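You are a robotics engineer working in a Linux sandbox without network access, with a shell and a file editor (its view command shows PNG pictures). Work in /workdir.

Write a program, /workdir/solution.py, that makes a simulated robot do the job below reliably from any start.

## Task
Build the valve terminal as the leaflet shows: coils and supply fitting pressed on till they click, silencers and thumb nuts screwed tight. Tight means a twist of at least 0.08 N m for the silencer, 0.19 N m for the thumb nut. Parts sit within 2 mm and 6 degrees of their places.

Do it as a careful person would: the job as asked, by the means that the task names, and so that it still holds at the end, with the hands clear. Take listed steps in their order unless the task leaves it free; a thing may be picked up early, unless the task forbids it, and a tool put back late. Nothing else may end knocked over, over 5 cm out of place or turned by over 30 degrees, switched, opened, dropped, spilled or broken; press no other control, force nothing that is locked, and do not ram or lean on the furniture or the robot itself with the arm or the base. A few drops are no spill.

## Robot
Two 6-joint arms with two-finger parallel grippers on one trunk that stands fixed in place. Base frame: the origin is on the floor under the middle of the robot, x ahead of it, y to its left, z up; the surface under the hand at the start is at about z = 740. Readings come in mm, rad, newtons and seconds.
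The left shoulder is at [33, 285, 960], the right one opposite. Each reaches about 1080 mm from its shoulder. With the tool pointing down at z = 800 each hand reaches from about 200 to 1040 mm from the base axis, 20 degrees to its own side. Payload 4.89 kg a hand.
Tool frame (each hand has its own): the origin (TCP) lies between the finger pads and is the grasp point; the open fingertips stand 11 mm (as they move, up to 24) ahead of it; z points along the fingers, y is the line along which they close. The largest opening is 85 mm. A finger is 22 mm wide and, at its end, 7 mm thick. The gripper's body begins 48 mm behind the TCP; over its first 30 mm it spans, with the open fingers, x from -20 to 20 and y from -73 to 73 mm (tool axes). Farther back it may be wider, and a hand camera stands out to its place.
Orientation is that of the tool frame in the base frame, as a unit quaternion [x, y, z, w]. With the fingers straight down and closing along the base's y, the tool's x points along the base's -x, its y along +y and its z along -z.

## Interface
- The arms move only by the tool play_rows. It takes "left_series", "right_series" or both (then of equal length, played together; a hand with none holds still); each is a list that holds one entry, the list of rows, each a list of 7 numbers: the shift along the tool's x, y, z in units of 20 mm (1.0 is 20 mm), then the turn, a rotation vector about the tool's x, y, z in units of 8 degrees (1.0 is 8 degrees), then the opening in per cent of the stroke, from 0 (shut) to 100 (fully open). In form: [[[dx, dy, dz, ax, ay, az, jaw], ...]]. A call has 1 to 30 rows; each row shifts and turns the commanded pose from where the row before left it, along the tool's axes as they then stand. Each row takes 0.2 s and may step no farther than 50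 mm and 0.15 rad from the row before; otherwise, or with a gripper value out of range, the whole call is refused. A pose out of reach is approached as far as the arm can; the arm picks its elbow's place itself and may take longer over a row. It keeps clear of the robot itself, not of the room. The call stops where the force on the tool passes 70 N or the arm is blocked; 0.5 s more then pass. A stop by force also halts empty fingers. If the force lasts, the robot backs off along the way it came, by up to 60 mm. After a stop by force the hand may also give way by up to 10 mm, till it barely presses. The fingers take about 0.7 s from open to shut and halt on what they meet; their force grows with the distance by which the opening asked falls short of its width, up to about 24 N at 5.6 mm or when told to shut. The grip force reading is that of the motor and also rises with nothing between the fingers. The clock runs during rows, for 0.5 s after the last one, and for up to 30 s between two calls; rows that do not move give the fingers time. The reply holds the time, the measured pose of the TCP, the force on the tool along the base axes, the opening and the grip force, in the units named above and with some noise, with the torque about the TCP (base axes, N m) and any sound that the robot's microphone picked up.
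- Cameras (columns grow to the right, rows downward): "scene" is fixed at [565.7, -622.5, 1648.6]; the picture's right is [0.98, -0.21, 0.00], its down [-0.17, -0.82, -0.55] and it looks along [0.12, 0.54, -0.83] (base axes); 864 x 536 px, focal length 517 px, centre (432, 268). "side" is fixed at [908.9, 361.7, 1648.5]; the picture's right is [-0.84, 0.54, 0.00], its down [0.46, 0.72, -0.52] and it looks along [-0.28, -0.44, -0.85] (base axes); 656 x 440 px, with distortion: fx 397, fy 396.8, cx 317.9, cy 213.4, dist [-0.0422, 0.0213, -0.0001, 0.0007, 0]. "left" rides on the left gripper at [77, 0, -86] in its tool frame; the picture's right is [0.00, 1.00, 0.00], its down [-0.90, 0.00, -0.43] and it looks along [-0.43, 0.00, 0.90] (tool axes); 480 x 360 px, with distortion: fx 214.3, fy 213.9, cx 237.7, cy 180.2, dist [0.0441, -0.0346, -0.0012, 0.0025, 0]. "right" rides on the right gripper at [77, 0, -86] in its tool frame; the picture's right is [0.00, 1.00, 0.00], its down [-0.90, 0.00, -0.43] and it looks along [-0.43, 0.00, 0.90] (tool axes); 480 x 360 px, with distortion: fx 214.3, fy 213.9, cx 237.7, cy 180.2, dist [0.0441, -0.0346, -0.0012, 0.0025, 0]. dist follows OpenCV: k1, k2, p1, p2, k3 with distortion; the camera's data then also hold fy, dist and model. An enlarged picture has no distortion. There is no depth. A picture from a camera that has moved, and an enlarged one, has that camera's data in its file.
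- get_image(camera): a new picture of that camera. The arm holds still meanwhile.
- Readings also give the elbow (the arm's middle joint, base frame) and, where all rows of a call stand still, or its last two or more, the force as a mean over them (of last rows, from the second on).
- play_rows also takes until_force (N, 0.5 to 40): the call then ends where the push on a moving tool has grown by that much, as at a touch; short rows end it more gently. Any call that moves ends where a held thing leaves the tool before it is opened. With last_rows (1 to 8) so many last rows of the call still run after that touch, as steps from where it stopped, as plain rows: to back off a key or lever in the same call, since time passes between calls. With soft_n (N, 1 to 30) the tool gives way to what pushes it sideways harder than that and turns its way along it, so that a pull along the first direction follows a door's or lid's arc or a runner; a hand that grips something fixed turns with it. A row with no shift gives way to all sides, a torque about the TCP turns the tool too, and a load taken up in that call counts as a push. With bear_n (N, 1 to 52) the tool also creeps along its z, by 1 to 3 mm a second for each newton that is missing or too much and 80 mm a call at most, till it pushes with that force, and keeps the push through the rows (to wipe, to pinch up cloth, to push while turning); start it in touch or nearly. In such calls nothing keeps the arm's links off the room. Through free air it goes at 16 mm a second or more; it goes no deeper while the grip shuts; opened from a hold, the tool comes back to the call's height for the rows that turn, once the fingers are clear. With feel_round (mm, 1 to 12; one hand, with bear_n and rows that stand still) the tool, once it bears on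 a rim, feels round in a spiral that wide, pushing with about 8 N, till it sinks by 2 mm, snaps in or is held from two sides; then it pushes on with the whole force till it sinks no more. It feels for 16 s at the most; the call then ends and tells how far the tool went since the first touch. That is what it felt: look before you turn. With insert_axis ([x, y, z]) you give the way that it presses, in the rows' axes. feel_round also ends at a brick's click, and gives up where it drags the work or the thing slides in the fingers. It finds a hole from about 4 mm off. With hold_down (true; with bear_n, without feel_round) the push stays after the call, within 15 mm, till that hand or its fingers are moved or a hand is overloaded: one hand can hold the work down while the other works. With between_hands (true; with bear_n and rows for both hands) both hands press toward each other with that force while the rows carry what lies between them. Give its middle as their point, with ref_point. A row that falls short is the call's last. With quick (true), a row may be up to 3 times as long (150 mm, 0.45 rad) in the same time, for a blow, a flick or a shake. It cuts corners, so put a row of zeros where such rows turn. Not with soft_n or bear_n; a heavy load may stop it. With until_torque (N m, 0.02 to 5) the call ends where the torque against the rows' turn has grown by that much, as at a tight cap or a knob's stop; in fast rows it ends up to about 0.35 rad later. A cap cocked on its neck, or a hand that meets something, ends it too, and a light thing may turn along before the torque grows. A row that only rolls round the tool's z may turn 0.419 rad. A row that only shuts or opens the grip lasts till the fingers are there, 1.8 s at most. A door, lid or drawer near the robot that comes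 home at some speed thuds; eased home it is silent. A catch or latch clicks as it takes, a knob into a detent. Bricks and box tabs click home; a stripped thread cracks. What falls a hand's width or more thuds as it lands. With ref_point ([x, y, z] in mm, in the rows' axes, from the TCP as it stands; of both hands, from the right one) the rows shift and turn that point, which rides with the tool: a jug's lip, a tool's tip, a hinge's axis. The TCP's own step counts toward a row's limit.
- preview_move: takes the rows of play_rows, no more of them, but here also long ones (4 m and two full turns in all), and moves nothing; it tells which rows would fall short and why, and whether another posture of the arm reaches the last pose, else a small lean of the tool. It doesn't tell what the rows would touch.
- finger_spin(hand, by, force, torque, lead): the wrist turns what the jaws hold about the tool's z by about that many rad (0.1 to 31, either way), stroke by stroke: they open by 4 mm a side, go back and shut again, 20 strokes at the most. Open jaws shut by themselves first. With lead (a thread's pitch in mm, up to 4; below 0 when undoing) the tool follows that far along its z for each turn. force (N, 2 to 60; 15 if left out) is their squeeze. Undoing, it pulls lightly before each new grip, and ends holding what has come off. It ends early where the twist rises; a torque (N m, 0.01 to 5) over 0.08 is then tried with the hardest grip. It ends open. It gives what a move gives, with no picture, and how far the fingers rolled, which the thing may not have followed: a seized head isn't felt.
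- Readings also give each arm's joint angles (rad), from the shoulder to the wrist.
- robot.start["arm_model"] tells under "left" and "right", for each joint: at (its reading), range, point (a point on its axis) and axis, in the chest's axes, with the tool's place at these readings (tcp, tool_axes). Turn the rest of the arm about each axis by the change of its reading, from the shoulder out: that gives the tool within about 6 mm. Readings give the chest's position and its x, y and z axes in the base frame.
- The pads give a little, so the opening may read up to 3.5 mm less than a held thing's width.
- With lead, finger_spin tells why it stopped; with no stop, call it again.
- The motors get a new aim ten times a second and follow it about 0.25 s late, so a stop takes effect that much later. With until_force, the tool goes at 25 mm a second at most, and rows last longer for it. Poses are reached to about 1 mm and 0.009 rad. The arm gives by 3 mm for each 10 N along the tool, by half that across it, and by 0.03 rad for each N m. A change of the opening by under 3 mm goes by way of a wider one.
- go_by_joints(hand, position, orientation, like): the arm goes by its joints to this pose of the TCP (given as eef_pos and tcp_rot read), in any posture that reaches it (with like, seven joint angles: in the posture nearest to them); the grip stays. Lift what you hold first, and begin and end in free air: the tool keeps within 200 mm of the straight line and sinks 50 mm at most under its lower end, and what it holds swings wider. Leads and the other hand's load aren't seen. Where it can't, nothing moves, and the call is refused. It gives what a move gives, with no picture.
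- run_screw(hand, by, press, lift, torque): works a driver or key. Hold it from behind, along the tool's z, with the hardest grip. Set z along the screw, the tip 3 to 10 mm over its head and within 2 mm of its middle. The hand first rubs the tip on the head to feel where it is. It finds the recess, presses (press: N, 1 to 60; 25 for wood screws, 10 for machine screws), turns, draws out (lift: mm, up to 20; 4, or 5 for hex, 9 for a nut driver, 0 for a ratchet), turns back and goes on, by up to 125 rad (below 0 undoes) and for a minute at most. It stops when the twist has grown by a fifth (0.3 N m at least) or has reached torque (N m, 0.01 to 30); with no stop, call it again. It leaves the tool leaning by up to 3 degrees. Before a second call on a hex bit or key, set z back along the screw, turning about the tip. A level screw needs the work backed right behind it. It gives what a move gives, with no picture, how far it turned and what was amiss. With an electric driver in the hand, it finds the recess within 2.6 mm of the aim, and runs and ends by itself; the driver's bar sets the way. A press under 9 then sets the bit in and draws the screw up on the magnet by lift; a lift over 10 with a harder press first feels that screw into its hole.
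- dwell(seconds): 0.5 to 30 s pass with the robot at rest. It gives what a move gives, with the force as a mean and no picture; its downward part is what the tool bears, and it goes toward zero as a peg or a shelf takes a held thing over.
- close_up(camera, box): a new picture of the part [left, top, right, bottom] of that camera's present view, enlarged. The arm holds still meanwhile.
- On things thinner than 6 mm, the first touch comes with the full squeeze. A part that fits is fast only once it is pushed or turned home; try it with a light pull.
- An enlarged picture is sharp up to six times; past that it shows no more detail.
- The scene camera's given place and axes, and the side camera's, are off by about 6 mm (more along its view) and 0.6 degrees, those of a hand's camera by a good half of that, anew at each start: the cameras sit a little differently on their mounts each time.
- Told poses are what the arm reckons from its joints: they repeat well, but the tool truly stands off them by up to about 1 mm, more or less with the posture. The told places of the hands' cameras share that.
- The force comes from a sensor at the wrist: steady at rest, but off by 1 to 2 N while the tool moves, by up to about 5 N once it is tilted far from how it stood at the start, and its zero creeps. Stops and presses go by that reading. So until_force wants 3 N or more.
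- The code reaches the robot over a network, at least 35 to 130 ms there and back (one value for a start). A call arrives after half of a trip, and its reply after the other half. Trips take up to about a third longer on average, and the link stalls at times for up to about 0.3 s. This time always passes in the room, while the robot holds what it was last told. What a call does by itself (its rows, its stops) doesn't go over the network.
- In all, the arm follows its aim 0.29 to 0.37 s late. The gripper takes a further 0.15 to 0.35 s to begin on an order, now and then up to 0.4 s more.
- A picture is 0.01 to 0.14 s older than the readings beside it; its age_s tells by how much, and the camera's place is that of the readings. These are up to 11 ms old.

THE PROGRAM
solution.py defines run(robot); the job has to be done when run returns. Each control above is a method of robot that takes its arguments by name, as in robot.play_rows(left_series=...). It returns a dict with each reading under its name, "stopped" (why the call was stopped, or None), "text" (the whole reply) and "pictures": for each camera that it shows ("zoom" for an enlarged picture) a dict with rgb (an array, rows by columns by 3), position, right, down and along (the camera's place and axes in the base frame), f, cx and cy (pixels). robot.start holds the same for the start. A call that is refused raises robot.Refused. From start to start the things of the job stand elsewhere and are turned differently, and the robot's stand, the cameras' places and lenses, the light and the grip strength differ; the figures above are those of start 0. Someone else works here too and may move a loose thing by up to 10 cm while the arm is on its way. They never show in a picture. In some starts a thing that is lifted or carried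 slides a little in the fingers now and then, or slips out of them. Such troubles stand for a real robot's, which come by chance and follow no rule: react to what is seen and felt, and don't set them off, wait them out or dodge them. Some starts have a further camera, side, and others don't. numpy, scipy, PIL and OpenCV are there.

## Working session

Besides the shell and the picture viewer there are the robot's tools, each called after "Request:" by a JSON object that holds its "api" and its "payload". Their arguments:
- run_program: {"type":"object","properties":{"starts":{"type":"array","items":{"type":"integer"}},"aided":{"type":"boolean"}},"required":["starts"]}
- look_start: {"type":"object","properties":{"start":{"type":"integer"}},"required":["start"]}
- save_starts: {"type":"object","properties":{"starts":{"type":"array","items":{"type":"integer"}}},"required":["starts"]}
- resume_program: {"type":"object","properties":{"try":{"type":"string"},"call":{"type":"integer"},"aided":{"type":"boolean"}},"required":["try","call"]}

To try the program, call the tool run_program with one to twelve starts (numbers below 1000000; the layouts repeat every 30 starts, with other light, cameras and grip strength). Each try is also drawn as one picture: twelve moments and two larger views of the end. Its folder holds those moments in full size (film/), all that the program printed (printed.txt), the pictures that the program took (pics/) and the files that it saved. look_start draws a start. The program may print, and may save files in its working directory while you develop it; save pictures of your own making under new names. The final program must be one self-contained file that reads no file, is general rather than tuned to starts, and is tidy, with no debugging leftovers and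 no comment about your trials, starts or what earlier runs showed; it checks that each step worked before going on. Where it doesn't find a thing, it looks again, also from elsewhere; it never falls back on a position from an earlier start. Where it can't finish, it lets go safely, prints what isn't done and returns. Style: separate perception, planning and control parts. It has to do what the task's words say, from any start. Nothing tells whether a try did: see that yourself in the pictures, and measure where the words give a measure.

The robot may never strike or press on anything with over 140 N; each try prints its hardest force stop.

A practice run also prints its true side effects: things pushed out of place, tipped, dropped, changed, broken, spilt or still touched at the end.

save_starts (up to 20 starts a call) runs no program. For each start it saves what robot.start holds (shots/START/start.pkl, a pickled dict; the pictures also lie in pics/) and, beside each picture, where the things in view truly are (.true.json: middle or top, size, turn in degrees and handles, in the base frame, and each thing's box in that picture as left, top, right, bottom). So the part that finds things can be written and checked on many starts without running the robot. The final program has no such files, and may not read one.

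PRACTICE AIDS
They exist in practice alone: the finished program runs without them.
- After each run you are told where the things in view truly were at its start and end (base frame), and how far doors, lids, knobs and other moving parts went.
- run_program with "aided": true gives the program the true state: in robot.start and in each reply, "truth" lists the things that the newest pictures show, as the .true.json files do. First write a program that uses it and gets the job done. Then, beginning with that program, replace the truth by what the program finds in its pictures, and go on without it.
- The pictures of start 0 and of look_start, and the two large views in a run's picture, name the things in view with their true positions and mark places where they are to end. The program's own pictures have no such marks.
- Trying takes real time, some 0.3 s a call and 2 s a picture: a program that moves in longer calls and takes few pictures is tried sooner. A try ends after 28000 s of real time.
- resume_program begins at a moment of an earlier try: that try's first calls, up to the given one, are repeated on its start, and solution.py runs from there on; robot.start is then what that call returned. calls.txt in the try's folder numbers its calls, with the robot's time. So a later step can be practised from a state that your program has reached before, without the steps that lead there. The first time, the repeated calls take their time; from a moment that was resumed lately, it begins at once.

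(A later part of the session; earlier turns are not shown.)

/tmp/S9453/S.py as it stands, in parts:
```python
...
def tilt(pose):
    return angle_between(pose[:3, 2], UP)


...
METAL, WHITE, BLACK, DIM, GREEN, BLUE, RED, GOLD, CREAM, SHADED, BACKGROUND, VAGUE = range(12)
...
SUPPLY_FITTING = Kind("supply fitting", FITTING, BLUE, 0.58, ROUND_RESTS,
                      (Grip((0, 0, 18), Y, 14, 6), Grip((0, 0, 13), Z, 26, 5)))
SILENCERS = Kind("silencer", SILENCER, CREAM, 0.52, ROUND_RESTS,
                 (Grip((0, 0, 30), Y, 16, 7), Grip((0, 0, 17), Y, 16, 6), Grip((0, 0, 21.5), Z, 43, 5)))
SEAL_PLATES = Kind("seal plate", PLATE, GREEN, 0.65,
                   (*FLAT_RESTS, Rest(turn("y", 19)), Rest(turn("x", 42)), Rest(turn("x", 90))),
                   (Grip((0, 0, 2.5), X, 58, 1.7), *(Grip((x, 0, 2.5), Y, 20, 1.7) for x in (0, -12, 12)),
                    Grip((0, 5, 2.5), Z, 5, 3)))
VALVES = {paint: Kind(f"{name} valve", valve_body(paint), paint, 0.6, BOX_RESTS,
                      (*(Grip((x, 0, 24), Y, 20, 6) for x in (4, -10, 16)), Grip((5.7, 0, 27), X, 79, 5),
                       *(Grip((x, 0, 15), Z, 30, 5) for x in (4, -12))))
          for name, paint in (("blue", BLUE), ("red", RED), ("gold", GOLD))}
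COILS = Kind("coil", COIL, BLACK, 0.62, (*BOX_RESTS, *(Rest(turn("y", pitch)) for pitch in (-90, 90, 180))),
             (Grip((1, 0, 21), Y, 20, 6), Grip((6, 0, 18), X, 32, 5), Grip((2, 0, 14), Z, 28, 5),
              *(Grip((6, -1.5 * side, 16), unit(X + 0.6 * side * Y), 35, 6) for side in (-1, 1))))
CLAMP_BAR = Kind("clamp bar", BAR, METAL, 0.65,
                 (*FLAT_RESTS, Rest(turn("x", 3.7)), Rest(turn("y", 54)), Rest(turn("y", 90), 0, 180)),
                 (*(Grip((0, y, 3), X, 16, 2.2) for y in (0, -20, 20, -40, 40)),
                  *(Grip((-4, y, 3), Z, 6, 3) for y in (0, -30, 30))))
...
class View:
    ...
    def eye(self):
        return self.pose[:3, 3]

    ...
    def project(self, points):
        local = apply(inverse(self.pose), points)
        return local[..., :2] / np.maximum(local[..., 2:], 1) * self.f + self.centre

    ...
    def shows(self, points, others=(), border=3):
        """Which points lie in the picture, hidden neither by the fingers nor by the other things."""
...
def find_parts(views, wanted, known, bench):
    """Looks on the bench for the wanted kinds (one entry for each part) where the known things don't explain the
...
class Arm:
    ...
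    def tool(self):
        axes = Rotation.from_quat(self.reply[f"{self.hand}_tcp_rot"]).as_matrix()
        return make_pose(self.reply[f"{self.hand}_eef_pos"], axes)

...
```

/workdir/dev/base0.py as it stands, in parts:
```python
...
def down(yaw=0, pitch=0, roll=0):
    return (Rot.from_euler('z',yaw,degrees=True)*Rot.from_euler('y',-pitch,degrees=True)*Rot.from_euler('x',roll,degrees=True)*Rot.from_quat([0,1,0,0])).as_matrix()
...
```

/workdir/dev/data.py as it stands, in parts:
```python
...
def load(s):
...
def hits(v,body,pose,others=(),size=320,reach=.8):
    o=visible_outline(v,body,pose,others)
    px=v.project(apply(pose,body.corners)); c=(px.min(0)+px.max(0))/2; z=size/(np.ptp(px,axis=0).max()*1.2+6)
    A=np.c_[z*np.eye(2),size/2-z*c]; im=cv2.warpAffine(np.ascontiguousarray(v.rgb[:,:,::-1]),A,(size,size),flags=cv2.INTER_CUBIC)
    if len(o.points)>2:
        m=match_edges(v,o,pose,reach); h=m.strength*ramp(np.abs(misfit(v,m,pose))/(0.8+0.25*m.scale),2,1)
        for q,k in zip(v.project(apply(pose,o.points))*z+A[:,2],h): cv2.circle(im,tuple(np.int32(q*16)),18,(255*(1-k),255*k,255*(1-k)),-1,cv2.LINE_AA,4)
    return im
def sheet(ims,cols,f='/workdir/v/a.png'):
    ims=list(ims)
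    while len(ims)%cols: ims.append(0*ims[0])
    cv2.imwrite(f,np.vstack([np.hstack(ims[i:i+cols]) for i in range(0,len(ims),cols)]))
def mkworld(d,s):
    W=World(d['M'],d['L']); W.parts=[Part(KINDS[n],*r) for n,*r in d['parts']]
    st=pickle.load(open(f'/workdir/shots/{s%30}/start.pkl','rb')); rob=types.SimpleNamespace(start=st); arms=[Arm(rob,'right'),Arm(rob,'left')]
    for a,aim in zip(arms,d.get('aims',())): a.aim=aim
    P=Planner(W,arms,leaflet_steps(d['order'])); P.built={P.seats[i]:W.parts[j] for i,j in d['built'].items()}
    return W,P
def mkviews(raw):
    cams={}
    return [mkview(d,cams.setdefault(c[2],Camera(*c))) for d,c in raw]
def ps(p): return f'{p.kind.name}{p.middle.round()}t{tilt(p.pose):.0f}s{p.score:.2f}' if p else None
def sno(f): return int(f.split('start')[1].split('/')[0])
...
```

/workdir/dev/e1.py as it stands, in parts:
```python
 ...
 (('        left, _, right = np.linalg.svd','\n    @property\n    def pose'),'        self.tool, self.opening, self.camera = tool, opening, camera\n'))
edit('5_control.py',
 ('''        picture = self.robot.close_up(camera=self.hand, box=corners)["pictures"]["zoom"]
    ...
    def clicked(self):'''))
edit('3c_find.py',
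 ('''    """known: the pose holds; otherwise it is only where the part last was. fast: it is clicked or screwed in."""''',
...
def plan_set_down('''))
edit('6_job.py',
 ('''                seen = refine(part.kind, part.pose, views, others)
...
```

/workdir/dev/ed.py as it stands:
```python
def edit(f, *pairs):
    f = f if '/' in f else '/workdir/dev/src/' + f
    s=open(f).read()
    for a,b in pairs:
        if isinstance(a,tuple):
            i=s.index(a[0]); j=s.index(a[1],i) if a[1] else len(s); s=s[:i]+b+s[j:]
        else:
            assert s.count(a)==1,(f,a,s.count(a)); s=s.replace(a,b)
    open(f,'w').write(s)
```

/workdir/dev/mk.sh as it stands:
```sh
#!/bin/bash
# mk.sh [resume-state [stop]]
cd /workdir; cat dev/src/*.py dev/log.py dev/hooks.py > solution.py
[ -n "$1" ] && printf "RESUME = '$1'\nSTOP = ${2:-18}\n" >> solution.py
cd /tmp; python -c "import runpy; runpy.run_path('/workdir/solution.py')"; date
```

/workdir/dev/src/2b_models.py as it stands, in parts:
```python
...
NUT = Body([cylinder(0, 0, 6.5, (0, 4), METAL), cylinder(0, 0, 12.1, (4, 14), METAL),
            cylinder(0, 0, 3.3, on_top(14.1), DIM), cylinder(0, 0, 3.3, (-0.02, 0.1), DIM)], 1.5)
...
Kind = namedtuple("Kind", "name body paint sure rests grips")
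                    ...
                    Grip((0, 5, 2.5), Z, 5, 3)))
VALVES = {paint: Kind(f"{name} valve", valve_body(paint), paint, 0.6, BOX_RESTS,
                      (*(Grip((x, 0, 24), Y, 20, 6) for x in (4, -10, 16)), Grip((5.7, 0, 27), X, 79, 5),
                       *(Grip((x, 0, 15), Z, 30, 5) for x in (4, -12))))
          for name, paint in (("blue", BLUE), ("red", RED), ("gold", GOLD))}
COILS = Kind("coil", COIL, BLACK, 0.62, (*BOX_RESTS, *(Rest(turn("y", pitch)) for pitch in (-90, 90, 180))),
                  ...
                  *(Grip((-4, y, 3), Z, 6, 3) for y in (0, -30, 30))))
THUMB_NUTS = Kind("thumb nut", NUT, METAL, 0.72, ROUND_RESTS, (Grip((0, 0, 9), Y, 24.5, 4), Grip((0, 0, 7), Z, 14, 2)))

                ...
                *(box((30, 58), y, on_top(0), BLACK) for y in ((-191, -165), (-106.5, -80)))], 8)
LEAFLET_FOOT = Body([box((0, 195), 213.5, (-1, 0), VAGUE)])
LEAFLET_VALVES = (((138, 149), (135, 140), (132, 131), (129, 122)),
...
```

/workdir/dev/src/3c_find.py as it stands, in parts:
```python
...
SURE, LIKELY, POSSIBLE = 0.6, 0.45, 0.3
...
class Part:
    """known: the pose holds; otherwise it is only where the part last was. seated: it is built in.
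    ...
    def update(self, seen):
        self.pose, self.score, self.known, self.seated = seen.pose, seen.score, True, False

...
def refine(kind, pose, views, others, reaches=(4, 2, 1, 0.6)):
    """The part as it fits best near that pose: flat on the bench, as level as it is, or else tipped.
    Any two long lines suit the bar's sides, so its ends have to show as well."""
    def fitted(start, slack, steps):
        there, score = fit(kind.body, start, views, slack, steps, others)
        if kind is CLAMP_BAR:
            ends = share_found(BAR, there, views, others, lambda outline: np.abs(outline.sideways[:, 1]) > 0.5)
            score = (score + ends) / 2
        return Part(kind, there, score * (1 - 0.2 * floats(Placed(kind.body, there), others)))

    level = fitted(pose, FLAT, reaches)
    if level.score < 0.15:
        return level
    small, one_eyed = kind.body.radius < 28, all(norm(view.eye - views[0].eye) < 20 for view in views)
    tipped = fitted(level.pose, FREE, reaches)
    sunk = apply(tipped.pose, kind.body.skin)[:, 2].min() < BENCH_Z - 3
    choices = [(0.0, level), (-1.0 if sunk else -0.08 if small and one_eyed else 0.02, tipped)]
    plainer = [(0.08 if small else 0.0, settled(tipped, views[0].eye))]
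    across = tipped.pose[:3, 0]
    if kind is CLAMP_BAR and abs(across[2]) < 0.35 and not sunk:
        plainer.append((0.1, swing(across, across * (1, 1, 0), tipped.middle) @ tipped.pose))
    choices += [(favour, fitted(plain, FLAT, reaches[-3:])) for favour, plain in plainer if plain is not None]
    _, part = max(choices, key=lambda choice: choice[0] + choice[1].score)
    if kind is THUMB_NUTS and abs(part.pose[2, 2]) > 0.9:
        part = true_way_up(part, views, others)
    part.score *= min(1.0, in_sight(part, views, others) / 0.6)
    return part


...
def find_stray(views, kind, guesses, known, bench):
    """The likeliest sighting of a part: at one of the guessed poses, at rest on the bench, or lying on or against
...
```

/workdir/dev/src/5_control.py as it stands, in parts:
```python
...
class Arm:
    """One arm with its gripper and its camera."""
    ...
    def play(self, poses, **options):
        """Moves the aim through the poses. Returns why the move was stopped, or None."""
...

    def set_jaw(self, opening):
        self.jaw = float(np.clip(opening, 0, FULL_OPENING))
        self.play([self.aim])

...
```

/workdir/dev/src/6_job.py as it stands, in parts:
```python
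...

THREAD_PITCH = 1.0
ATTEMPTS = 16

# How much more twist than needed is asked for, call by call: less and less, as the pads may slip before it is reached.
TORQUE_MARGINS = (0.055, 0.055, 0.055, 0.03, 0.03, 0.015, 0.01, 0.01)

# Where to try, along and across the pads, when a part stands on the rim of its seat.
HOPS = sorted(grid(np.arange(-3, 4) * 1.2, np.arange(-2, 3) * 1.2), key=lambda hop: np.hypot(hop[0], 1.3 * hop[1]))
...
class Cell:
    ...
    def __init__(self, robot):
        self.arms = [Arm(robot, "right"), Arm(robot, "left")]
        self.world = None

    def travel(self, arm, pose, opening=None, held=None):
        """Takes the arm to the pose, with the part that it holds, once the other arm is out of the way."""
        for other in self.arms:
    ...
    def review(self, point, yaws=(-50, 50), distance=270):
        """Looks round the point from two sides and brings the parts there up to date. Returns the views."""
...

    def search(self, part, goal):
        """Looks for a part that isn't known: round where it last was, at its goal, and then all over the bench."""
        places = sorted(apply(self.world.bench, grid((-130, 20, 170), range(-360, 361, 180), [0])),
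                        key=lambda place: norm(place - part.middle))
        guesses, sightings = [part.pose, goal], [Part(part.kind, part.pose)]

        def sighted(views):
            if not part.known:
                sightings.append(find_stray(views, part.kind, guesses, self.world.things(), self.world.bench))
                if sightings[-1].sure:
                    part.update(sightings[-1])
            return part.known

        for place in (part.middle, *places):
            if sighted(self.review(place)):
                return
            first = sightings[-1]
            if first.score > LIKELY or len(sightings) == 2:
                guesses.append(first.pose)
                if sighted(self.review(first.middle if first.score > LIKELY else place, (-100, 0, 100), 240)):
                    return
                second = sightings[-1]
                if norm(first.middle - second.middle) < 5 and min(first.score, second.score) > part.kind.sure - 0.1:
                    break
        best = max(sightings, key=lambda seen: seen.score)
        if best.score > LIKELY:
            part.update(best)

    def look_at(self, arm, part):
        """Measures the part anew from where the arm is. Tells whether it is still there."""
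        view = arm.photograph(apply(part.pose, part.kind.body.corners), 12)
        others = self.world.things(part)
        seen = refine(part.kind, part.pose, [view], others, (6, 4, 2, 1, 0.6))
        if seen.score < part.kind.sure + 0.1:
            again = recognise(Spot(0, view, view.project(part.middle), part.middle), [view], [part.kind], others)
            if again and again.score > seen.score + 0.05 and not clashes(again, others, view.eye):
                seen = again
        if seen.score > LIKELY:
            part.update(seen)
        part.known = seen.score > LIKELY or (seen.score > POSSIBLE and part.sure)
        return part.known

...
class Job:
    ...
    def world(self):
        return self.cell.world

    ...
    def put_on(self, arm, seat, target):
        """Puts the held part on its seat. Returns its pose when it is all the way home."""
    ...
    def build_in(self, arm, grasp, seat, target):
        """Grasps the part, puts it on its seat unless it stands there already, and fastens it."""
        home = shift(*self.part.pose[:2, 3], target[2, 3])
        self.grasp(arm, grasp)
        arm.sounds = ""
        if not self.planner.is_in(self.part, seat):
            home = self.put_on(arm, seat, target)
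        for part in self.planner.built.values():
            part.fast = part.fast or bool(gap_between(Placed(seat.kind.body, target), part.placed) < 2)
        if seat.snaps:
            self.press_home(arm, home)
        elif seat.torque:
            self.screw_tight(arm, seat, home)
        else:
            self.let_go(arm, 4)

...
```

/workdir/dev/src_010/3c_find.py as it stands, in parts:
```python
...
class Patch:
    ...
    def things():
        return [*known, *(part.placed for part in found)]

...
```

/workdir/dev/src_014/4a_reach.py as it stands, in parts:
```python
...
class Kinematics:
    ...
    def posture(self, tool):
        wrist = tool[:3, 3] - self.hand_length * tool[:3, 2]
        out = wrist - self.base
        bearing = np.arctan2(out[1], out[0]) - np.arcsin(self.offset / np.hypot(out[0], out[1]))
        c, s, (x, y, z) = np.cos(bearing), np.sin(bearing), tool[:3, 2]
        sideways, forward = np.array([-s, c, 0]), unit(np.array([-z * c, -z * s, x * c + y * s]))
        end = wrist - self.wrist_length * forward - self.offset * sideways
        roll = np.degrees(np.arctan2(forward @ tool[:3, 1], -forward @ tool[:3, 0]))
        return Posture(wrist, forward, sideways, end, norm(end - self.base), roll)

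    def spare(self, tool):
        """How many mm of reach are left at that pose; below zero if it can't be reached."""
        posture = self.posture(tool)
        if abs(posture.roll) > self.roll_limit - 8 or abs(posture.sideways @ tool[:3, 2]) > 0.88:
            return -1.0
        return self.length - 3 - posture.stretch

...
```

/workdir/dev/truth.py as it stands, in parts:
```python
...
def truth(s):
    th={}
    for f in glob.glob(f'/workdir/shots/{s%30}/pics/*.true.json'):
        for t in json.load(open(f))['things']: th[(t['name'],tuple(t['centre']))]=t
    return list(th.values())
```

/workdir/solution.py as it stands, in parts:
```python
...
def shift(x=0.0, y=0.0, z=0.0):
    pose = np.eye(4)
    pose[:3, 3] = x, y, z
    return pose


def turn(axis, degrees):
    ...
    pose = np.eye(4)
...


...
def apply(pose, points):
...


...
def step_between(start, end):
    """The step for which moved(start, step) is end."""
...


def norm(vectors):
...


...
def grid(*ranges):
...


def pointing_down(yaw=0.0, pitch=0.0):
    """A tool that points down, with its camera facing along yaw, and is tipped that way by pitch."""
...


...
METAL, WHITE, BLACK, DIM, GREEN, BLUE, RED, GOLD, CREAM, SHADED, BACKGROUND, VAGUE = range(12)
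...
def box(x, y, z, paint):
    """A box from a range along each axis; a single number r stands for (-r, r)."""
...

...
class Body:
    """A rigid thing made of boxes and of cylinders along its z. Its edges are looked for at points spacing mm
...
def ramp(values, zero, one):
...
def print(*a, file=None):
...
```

```bash
cd /workdir/dev; cat > e.py <<'E'
from ed import edit
edit('2b_models.py',
 ('Kind("thumb nut", NUT, METAL, 0.72,','Kind("thumb nut", NUT, METAL, 0.58,'),
 ('LEAFLET_FOOT = Body([box((0, 195), 213.5, (-1, 0), VAGUE)])','LEAFLET_FOOT = Body([box((x, 195), 213.5, (-1, 1.5 * x), VAGUE) for x in range(0, 31, 6)], 8)'))
edit('3c_find.py',
 ('''    Any two long lines suit the bar's sides, so its ends have to show as well."""''',
  '''    Any two long lines suit the bar's sides, so its ends have to show as well; and many a corner suits a nut
    that stands on its rim, so that counts for less."""'''),
 ('''            score = (score + ends) / 2
''','''            score = (score + ends) / 2
        if kind is THUMB_NUTS:
            score *= 0.8 + 0.2 * ramp(abs(there[2, 2]), 0.5, 0.95)
'''))
edit('4a_reach.py',('np.arcsin(self.offset / np.hypot(out[0], out[1]))','np.arcsin(np.clip(self.offset / norm(out[:2]), -1, 1))'))
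edit('5_control.py',('''    def set_jaw(self''','''    def twist(self, pivot, degrees, force):
        """Turns clockwise about the vertical through the pivot, as far as the wrist goes, while bearing down."""
        poses = (shift(*pivot) @ turn("z", -angle) @ shift(*-pivot) @ self.aim for angle in range(0, degrees, 8))
        self.play([self.aim, *itertools.takewhile(lambda pose: self.kinematics.spare(pose) > 0, poses)], bear_n=force)
        self.aim = self.tool

    def set_jaw(self'''))
edit('6_job.py',('''            home = self.put_on(arm, seat, target)
''','''            home = self.put_on(arm, seat, target)
            if seat.torque:
                arm.twist(home[:3, 3], FIRST_TURN, 6)
'''),
('''THREAD_PITCH = 1.0
ATTEMPTS = 16
''','''ATTEMPTS = 16
THREAD_PITCH = 1.0

# Degrees by which a thread is started before the fingers first open.
FIRST_TURN = 140
'''),
('''        self.world = None

''','''        self.world = None
        self.leads = []     # what earlier searches came up with

'''),
(('    def search(self','    def look_at'),'''    def scour(self, part):
        """Yields views round where the part last was; then, unless it plainly shows there, of the whole bench."""
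        places = sorted(apply(self.world.bench, grid((-130, 20, 170), range(-360, 361, 180), [0])),
                        key=lambda place: norm(place - part.middle))
        yield self.review(part.middle)
        yield from [self.review(place) for place in places if not part.known]

    def false_leads(self, kind):
        """What has been taken for a part of that kind again and again, to no avail."""
        leads = [lead for lead in self.leads if lead.kind is kind][-6:]
        return [lead.placed for lead in leads if sum(norm(other.middle - lead.middle) < 12 for other in leads) > 2]

    def search(self, part, goal):
        """Looks for a part that isn't known, however it may lie, and looks closer at what may be it."""
        guesses, sightings = [part.pose, goal], [Part(part.kind, part.pose)]

        def sighted(views):
            if not part.known:
                known = self.world.things() + self.false_leads(part.kind)
                sightings.append(find_stray(views, part.kind, guesses, known, self.world.bench))
            return part.known or sightings[-1].sure

        for views in self.scour(part):
            if sighted(views):
                break
            first = sightings[-1]
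            if first.score > LIKELY or len(sightings) == 2:
                guesses.append(first.pose)
                if sighted(self.review((first if first.score > LIKELY else part).middle, (-100, 0, 100), 240)):
                    break
                second = sightings[-1]
                if norm(first.middle - second.middle) < 5 and min(first.score, second.score) > part.kind.sure - 0.1:
                    break
        best = max(sightings, key=lambda seen: seen.score)
        if not part.known and best.score > LIKELY:
            part.update(best)
            self.leads.append(best)

'''))
E
python e.py; cd ..; cat dev/src/*.py > solution.py; cat >> solution.py <<'E'
def run(robot):
    for hand in ('left','right'):
        arm=Arm(robot,hand)
        for y in (420,250,0,-200):
          for z in (760,900):
            for pitch in (0,30,55,-30):
                poses=[shift(x,y*arm.side,z)@pointing_down(0,pitch) for x in range(620,250,-13)]
                rows=[]; at=arm.aim
                for p in poses:
                    l=step_between(at,p).reshape(2,3)@at[:3,:3]; rows.append([*(l[0]/20).tolist(),*(np.degrees(l[1])/8).tolist(),100.]); at=p
                t=robot.preview_move(**{hand+'_series':[rows]})['text']
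                m=re.search(r'row (\d+): ([^;]*)',t)
                if m:
                    p=poses[min(int(m[1])-1,len(poses)-1)]; q=arm.kinematics.posture(p); o=q.forearm_end-arm.kinematics.base
                    print(hand[0],y,z,pitch,'x',p[0,3],'end',q.forearm_end.round(),'rad',round(norm(o[:2])),'st',round(q.stretch),m[2][-22:])
                else: print(hand[0],y,z,pitch,'ok')
E
```

```text
(no output)
```

Request:
{"api": "run_program", "payload": {"starts": [0], "aided": true}}

```text
start 0: the program ran to its end; ended at 7 s after 64 calls; force stops 0; side effects: none; picture: runs/021_start0/film.png
truly, at the start (base frame, mm): seal plate middle [706.0, 272.0, 742.0], turned -99.0 degrees; blue valve middle [820.0, -70.0, 760.0], turned -10.0 degrees; seal plate middle [590.0, 195.0, 753.0], turned -86.0 degrees; red valve middle [645.0, -60.0, 760.0], turned 27.0 degrees; seal plate middle [642.0, 145.0, 748.0], turned -92.0 degrees; gold valve middle [744.0, 151.0, 760.0], turned -26.0 degrees; seal plate middle [599.0, 62.0, 742.0], turned -91.0 degrees; blue valve middle [903.0, 213.0, 760.0], turned -118.0 degrees; clamp bar middle [576.0, -86.0, 754.0], turned -87.0 degrees; solenoid coil middle [744.0, -366.0, 754.0], turned -59.0 degrees; solenoid coil middle [706.0, -316.0, 754.0], turned 97.0 degrees; solenoid coil middle [815.0, -238.0, 754.0], turned -156.0 degrees; solenoid coil middle [626.0, -169.0, 754.0], turned -150.0 degrees; silencer middle [680.0, -469.0, 761.0], turned 16.0 degrees; thumb nut middle [691.0, -390.0, 747.0], turned 52.0 degrees; silencer middle [536.0, -184.0, 761.0], turned -70.0 degrees
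truly, at the end (base frame, mm): seal plate middle [706.0, 272.0, 742.0], turned -99.0 degrees; blue valve middle [820.0, -70.0, 760.0], turned -10.0 degrees; seal plate middle [590.0, 195.0, 753.0], turned -86.0 degrees; red valve middle [645.0, -60.0, 760.0], turned 27.0 degrees; seal plate middle [642.0, 145.0, 748.0], turned -92.0 degrees; gold valve middle [744.0, 151.0, 760.0], turned -26.0 degrees; seal plate middle [599.0, 62.0, 742.0], turned -91.0 degrees; blue valve middle [903.0, 213.0, 760.0], turned -118.0 degrees; clamp bar middle [576.0, -86.0, 754.0], turned -87.0 degrees; solenoid coil middle [744.0, -366.0, 754.0], turned -59.0 degrees; solenoid coil middle [706.0, -316.0, 754.0], turned 97.0 degrees; solenoid coil middle [815.0, -238.0, 754.0], turned -156.0 degrees; solenoid coil middle [626.0, -169.0, 754.0], turned -150.0 degrees; silencer middle [680.0, -469.0, 761.0], turned 16.0 degrees; thumb nut middle [691.0, -390.0, 747.0], turned 52.0 degrees; silencer middle [536.0, -184.0, 761.0], turned -70.0 degrees
 0 760 -30 ok
l 0 900 0 ok
l 0 900 30 ok
l 0 900 55 ok
l 0 900 -30 ok
l -200 760 0 ok
l -200 760 30 x 282.0 end [250. -60. 949.] rad 516 st 516  meet the robot's body
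l -200 760 55 x 425.0 end [308. -64. 844.] rad 544 st 556  meet the robot's body
l -200 760 -30 x 620.0 end [ 741.  -38. 1013.] rad 821 st 823 (1 is at the shoulder)
l -200 900 0 x 568.0 end [ 581.  -33. 1142.] rad 690 st 714 uld meet the other arm
l -200 900 30 x 620.0 end [ 527.  -40. 1072.] rad 655 st 665 uld meet the other arm
l -200 900 55 x 334.0 end [232. -70. 996.] rad 520 st 521 uld meet the other arm
l -200 900 -30 x 620.0 end [ 741.  -38. 1153.] rad 821 st 843 (1 is at the shoulder)
r 420 760 0 x 321.0 end [ 166. -484. 1002.] rad 124 st 131  meet the robot's body
r 420 760 30 x 438.0 end [ 171. -488.  925.] rad 130 st 134  meet the robot's body
r 420 760 55 x 529.0 end [ 210. -505.  821.] rad 173 st 222  meet the robot's body
r 420 760 -30 ok
r 420 900 0 ok
r 420 900 30 x 412.0 end [ 140. -477. 1067.] rad 98 st 145  meet the robot's body
r 420 900 55 x 503.0 end [ 178. -497.  962.] rad 141 st 141  meet the robot's body
r 420 900 -30 ok
r 250 760 0 x 269.0 end [ 192. -398. 1002.] rad 134 st 140  meet the robot's body
r 250 760 30 x 373.0 end [ 190. -397.  920.] rad 132 st 138  meet the robot's body
r 250 760 55 x 464.0 end [ 231. -392.  817.] rad 173 st 224  meet the robot's body
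r 250 760 -30 ok
r 250 900 0 ok
r 250 900 30 x 347.0 end [ 167. -399. 1060.] rad 109 st 148  meet the robot's body
r 250 900 55 x 425.0 end [ 196. -393.  957.] rad 139 st 139  meet the robot's body
r 250 900 -30 ok
r 0 760 0 ok
r 0 760 30 x 282.0 end [ 225. -152.  941.] rad 315 st 316  meet the robot's body
r 0 760 55 x 451.0 end [ 305. -143.  830.] rad 370 st 392  meet the robot's body
r 0 760 -30 ok
r 0 900 0 ok
r 0 900 30 ok
r 0 900 55 ok
r 0 900 -30 ok
r -200 760 0 x 620.0 end [ 626.   33. 1002.] rad 725 st 726 uld meet the other arm
r -200 760 30 x 620.0 end [527.  40. 932.] rad 655 st 656 uld meet the other arm
r -200 760 55 x 425.0 end [308.  64. 844.] rad 544 st 556  meet the robot's body
r -200 760 -30 x 620.0 end [ 741.   38. 1013.] rad 821 st 823 (1 is at the shoulder)
r -200 900 0 x 620.0 end [ 626.   33. 1142.] rad 725 st 747 uld meet the other arm
r -200 900 30 x 620.0 end [ 527.   40. 1072.] rad 655 st 665 uld meet the other arm
r -200 900 55 x 321.0 end [222.  71. 998.] rad 517 st 519 uld meet the other arm
r -200 900 -30 x 620.0 end [ 741.   38. 1153.] rad 821 st 843 (1 is at the shoulder)
```

```bash
cd /workdir/dev; cat > e.py <<'E'
from ed import edit
edit('4a_reach.py',('''        if abs(posture.roll) > self.roll_limit - 8 or abs(posture.sideways @ tool[:3, 2]) > 0.88:
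''','''        at_trunk = norm((posture.forearm_end - self.base)[:2]) < 190 or norm(posture.forearm_end[:2]) < 350
        if at_trunk or abs(posture.roll) > self.roll_limit - 8 or abs(posture.sideways @ tool[:3, 2]) > 0.88:
'''))
E
python e.py; cat > tsurv.py <<'E'
from data import *
import time
ALL=[SUPPLY_FITTING,*[SILENCERS]*2,*[SEAL_PLATES]*4,VALVES[BLUE],VALVES[BLUE],VALVES[RED],VALVES[GOLD],*[COILS]*4,CLAMP_BAR,*[THUMB_NUTS]*2]
for pat in sys.argv[1:]:
  for f in sorted(glob.glob(f'/workdir/runs/{pat}/d000_views.pkl')):
    raw,st,_=pickle.load(open(f,'rb')); V=mkviews(raw); W,P=mkworld(st,sno(f)); t=time.time()
    F=find_parts(V,ALL,W.fixed,W.bench); miss=[]
    for T in truth(sno(f)%30):
        c=[norm(p.middle-T['centre']) for p in F if p.kind.name in T['name']]
        if not c or min(c)>5: miss.append((T['name'],T['centre'],c and round(float(min(c)))))
    print(f.split('/')[-2],len(F),f'{time.time()-t:.0f}s',*[ps(p) for p in F if p.score<p.kind.sure+.03 or (tilt(p.pose)>25 and p.kind is not SEAL_PLATES)],*(['MISS']+miss if miss else []),flush=True)
E
export OMP_NUM_THREADS=1 OPENBLAS_NUM_THREADS=1; (timeout 560 python -u tsurv.py '020_*' > /tmp/a.txt &  timeout 560 python -u tsurv.py '019_*' '014_*' > /tmp/b.txt; wait); cat /tmp/a.txt /tmp/b.txt
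```

```text
020_start13 18 25s gold valve[831. 234. 760.]t1s0.62
020_start15 18 12s gold valve[951. 231. 759.]t1s0.61
020_start16 18 11s
020_start17 18 18s
020_start21 18 12s
020_start22 18 40s supply fitting[ 625. -455.  753.]t0s0.51
020_start24 18 15s
020_start25 18 16s MISS ('clamp bar', [459.0, -20.0, 750.0], 7)
020_start28 18 30s
020_start3 18 21s thumb nut[ 748. -307.  747.]t180s0.70 thumb nut[ 737. -380.  747.]t0s0.60
020_start5 18 25s gold valve[816. 167. 760.]t0s0.59 MISS ('clamp bar', [574.0, 11.0, 754.0], 17)
019_start10 18 15s gold valve[625. 143. 761.]t0s0.61
019_start11 18 19s
019_start12 18 22s gold valve[768. 200. 760.]t0s0.61 MISS ('seal plate', [682.0, 211.0, 744.0], 6)
019_start18 18 25s clamp bar[572. -80. 748.]t54s0.75 silencer[745. -99. 764.]t167s0.57 MISS ('silencer', [646.0, -175.0, 748.0], 117)
019_start27 18 21s
019_start6 18 34s
019_start8 18 13s MISS ('clamp bar', [562.0, 76.0, 751.0], 9)
019_start9 18 16s thumb nut[809.  40. 747.]t180s0.74
014_start1 18 14s gold valve[834.  13. 759.]t1s0.62
014_start10 18 19s gold valve[624. 143. 760.]t0s0.62 MISS ('clamp bar', [505.0, -64.0, 750.0], 10)
014_start14 18 13s
014_start19 18 26s gold valve[874. 229. 761.]t0s0.61
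014_start2 18 19s thumb nut[ 676. -129.  747.]t180s0.64 gold valve[774. 385. 760.]t2s0.62
014_start23 18 20s gold valve[625. 224. 761.]t0s0.62
014_start26 17 22s
014_start7 18 18s thumb nut[ 571. -325.  747.]t180s0.68 supply fitting[ 475. -217.  747.]t90s0.62
```

```bash
cd /workdir/dev; export OMP_NUM_THREADS=1 OPENBLAS_NUM_THREADS=1; grep -h -E '^(survey|stray|review)' ../runs/019_start18/log.txt ../runs/014_start26/log.txt | cut -c1-150 | head -20; cat >> data.py <<'E'
def crops(V,p,n=2,r=45):
    p=np.array(p,float); ims=[]
    for v in sorted((v for v in V if v.shows(p[None])[0]),key=lambda v:norm(v.eye-p))[:n]:
        c=v.project(p); z=160/(r*v.f/norm(v.eye-p)); ims.append(cv2.warpAffine(np.ascontiguousarray(v.rgb[:,:,::-1]),np.c_[z*np.eye(2),160-z*c],(320,320),flags=cv2.INTER_CUBIC))
    return ims
def surv(r,d=0):
    raw,st,st2=pickle.load(open(f'/workdir/runs/{r}/d{d:03d}_views.pkl','rb')); return mkviews(raw),*mkworld(st2 or st,sno(r))
def near(V,p,n=3):
    p=np.array(p,float); vs=sorted((v for v in V if v.shows(p[None])[0]),key=lambda v:norm(v.eye-p)); return [v for v in vs if v.camera is vs[0].camera][:n]
E
cat > /tmp/a.py <<'E'
import sys; sys.path.insert(0,'/workdir/dev')
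from data import *
ims=[]
for r in ('020_start5','020_start13'):
    V,W,P=surv(r); st=pickle.load(open(sorted(glob.glob(f'/workdir/runs/{r}/state??.pkl'))[0],'rb')); W,P=mkworld(st,sno(r)); g=[p for p in W.parts if p.kind.paint==GOLD][0]
    ims+=[hits(v,*g.placed) for v in near(V,g.middle,2)]
V,W,P=surv('019_start18'); ims+=crops(V,(646,-175,748))+crops(V,(745,-99,764),1)
V,W,P=surv('020_start22'); ims+=crops(V,(625,-455,753),1)
sheet(ims,4)
E
python /tmp/a.py
```

```text
survey 18
review d15 [745. -99.] 2 0s silencer[ 647. -175.  748.]t90s0.74
review d17 [ 647. -205.] 2 1s silencer[ 647. -182.  748.]t92s0.63
survey 17 supply fitting[820.  45. 753.]t0s0.00
review d1 [820.  45.] 2 1s supply fitting[741. -35. 747.]t90s0.75
review d42 [807. 333.] 2 2s blue valve[801. 397. 759.]t0s0.76
```

View /workdir/v/a.png

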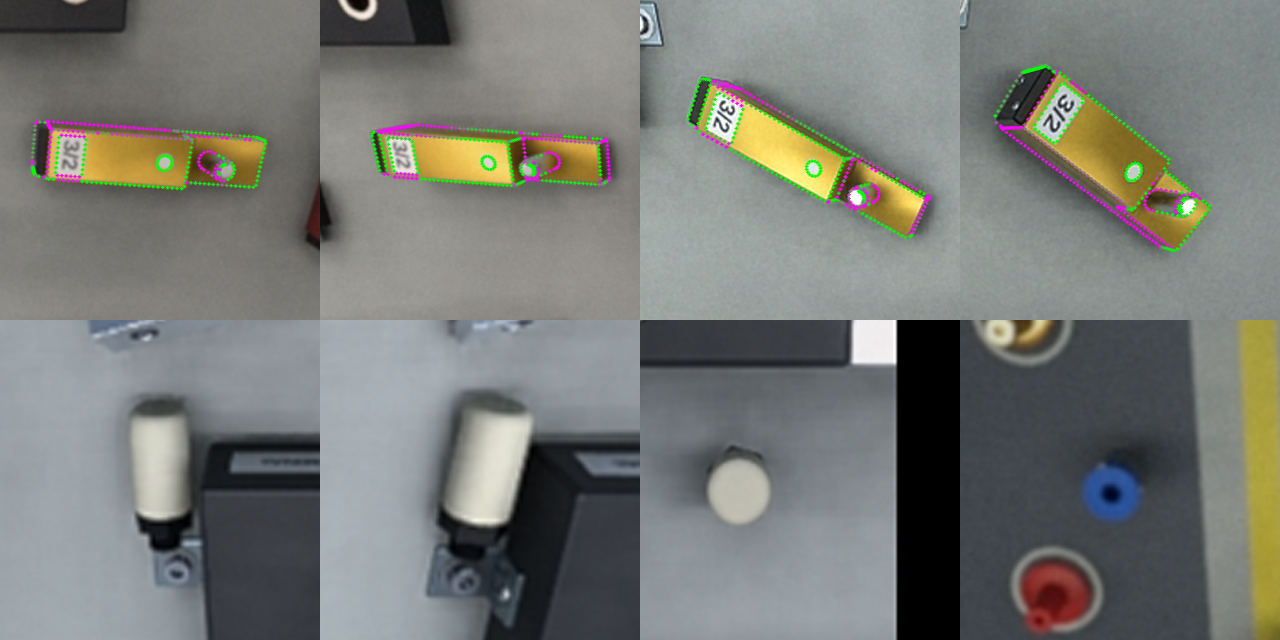

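```bash
cd /workdir/dev; sed -i 's/valve_body(paint), paint, 0.6, BOX_RESTS/valve_body(paint), paint, sure, BOX_RESTS/; s/for name, paint in (("blue", BLUE), ("red", RED), ("gold", GOLD))}/for name, paint, sure in (("blue", BLUE, 0.6), ("red", RED, 0.6), ("gold", GOLD, 0.53))}/' src/2b_models.py; ./mk.sh
```

```text
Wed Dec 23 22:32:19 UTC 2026
```

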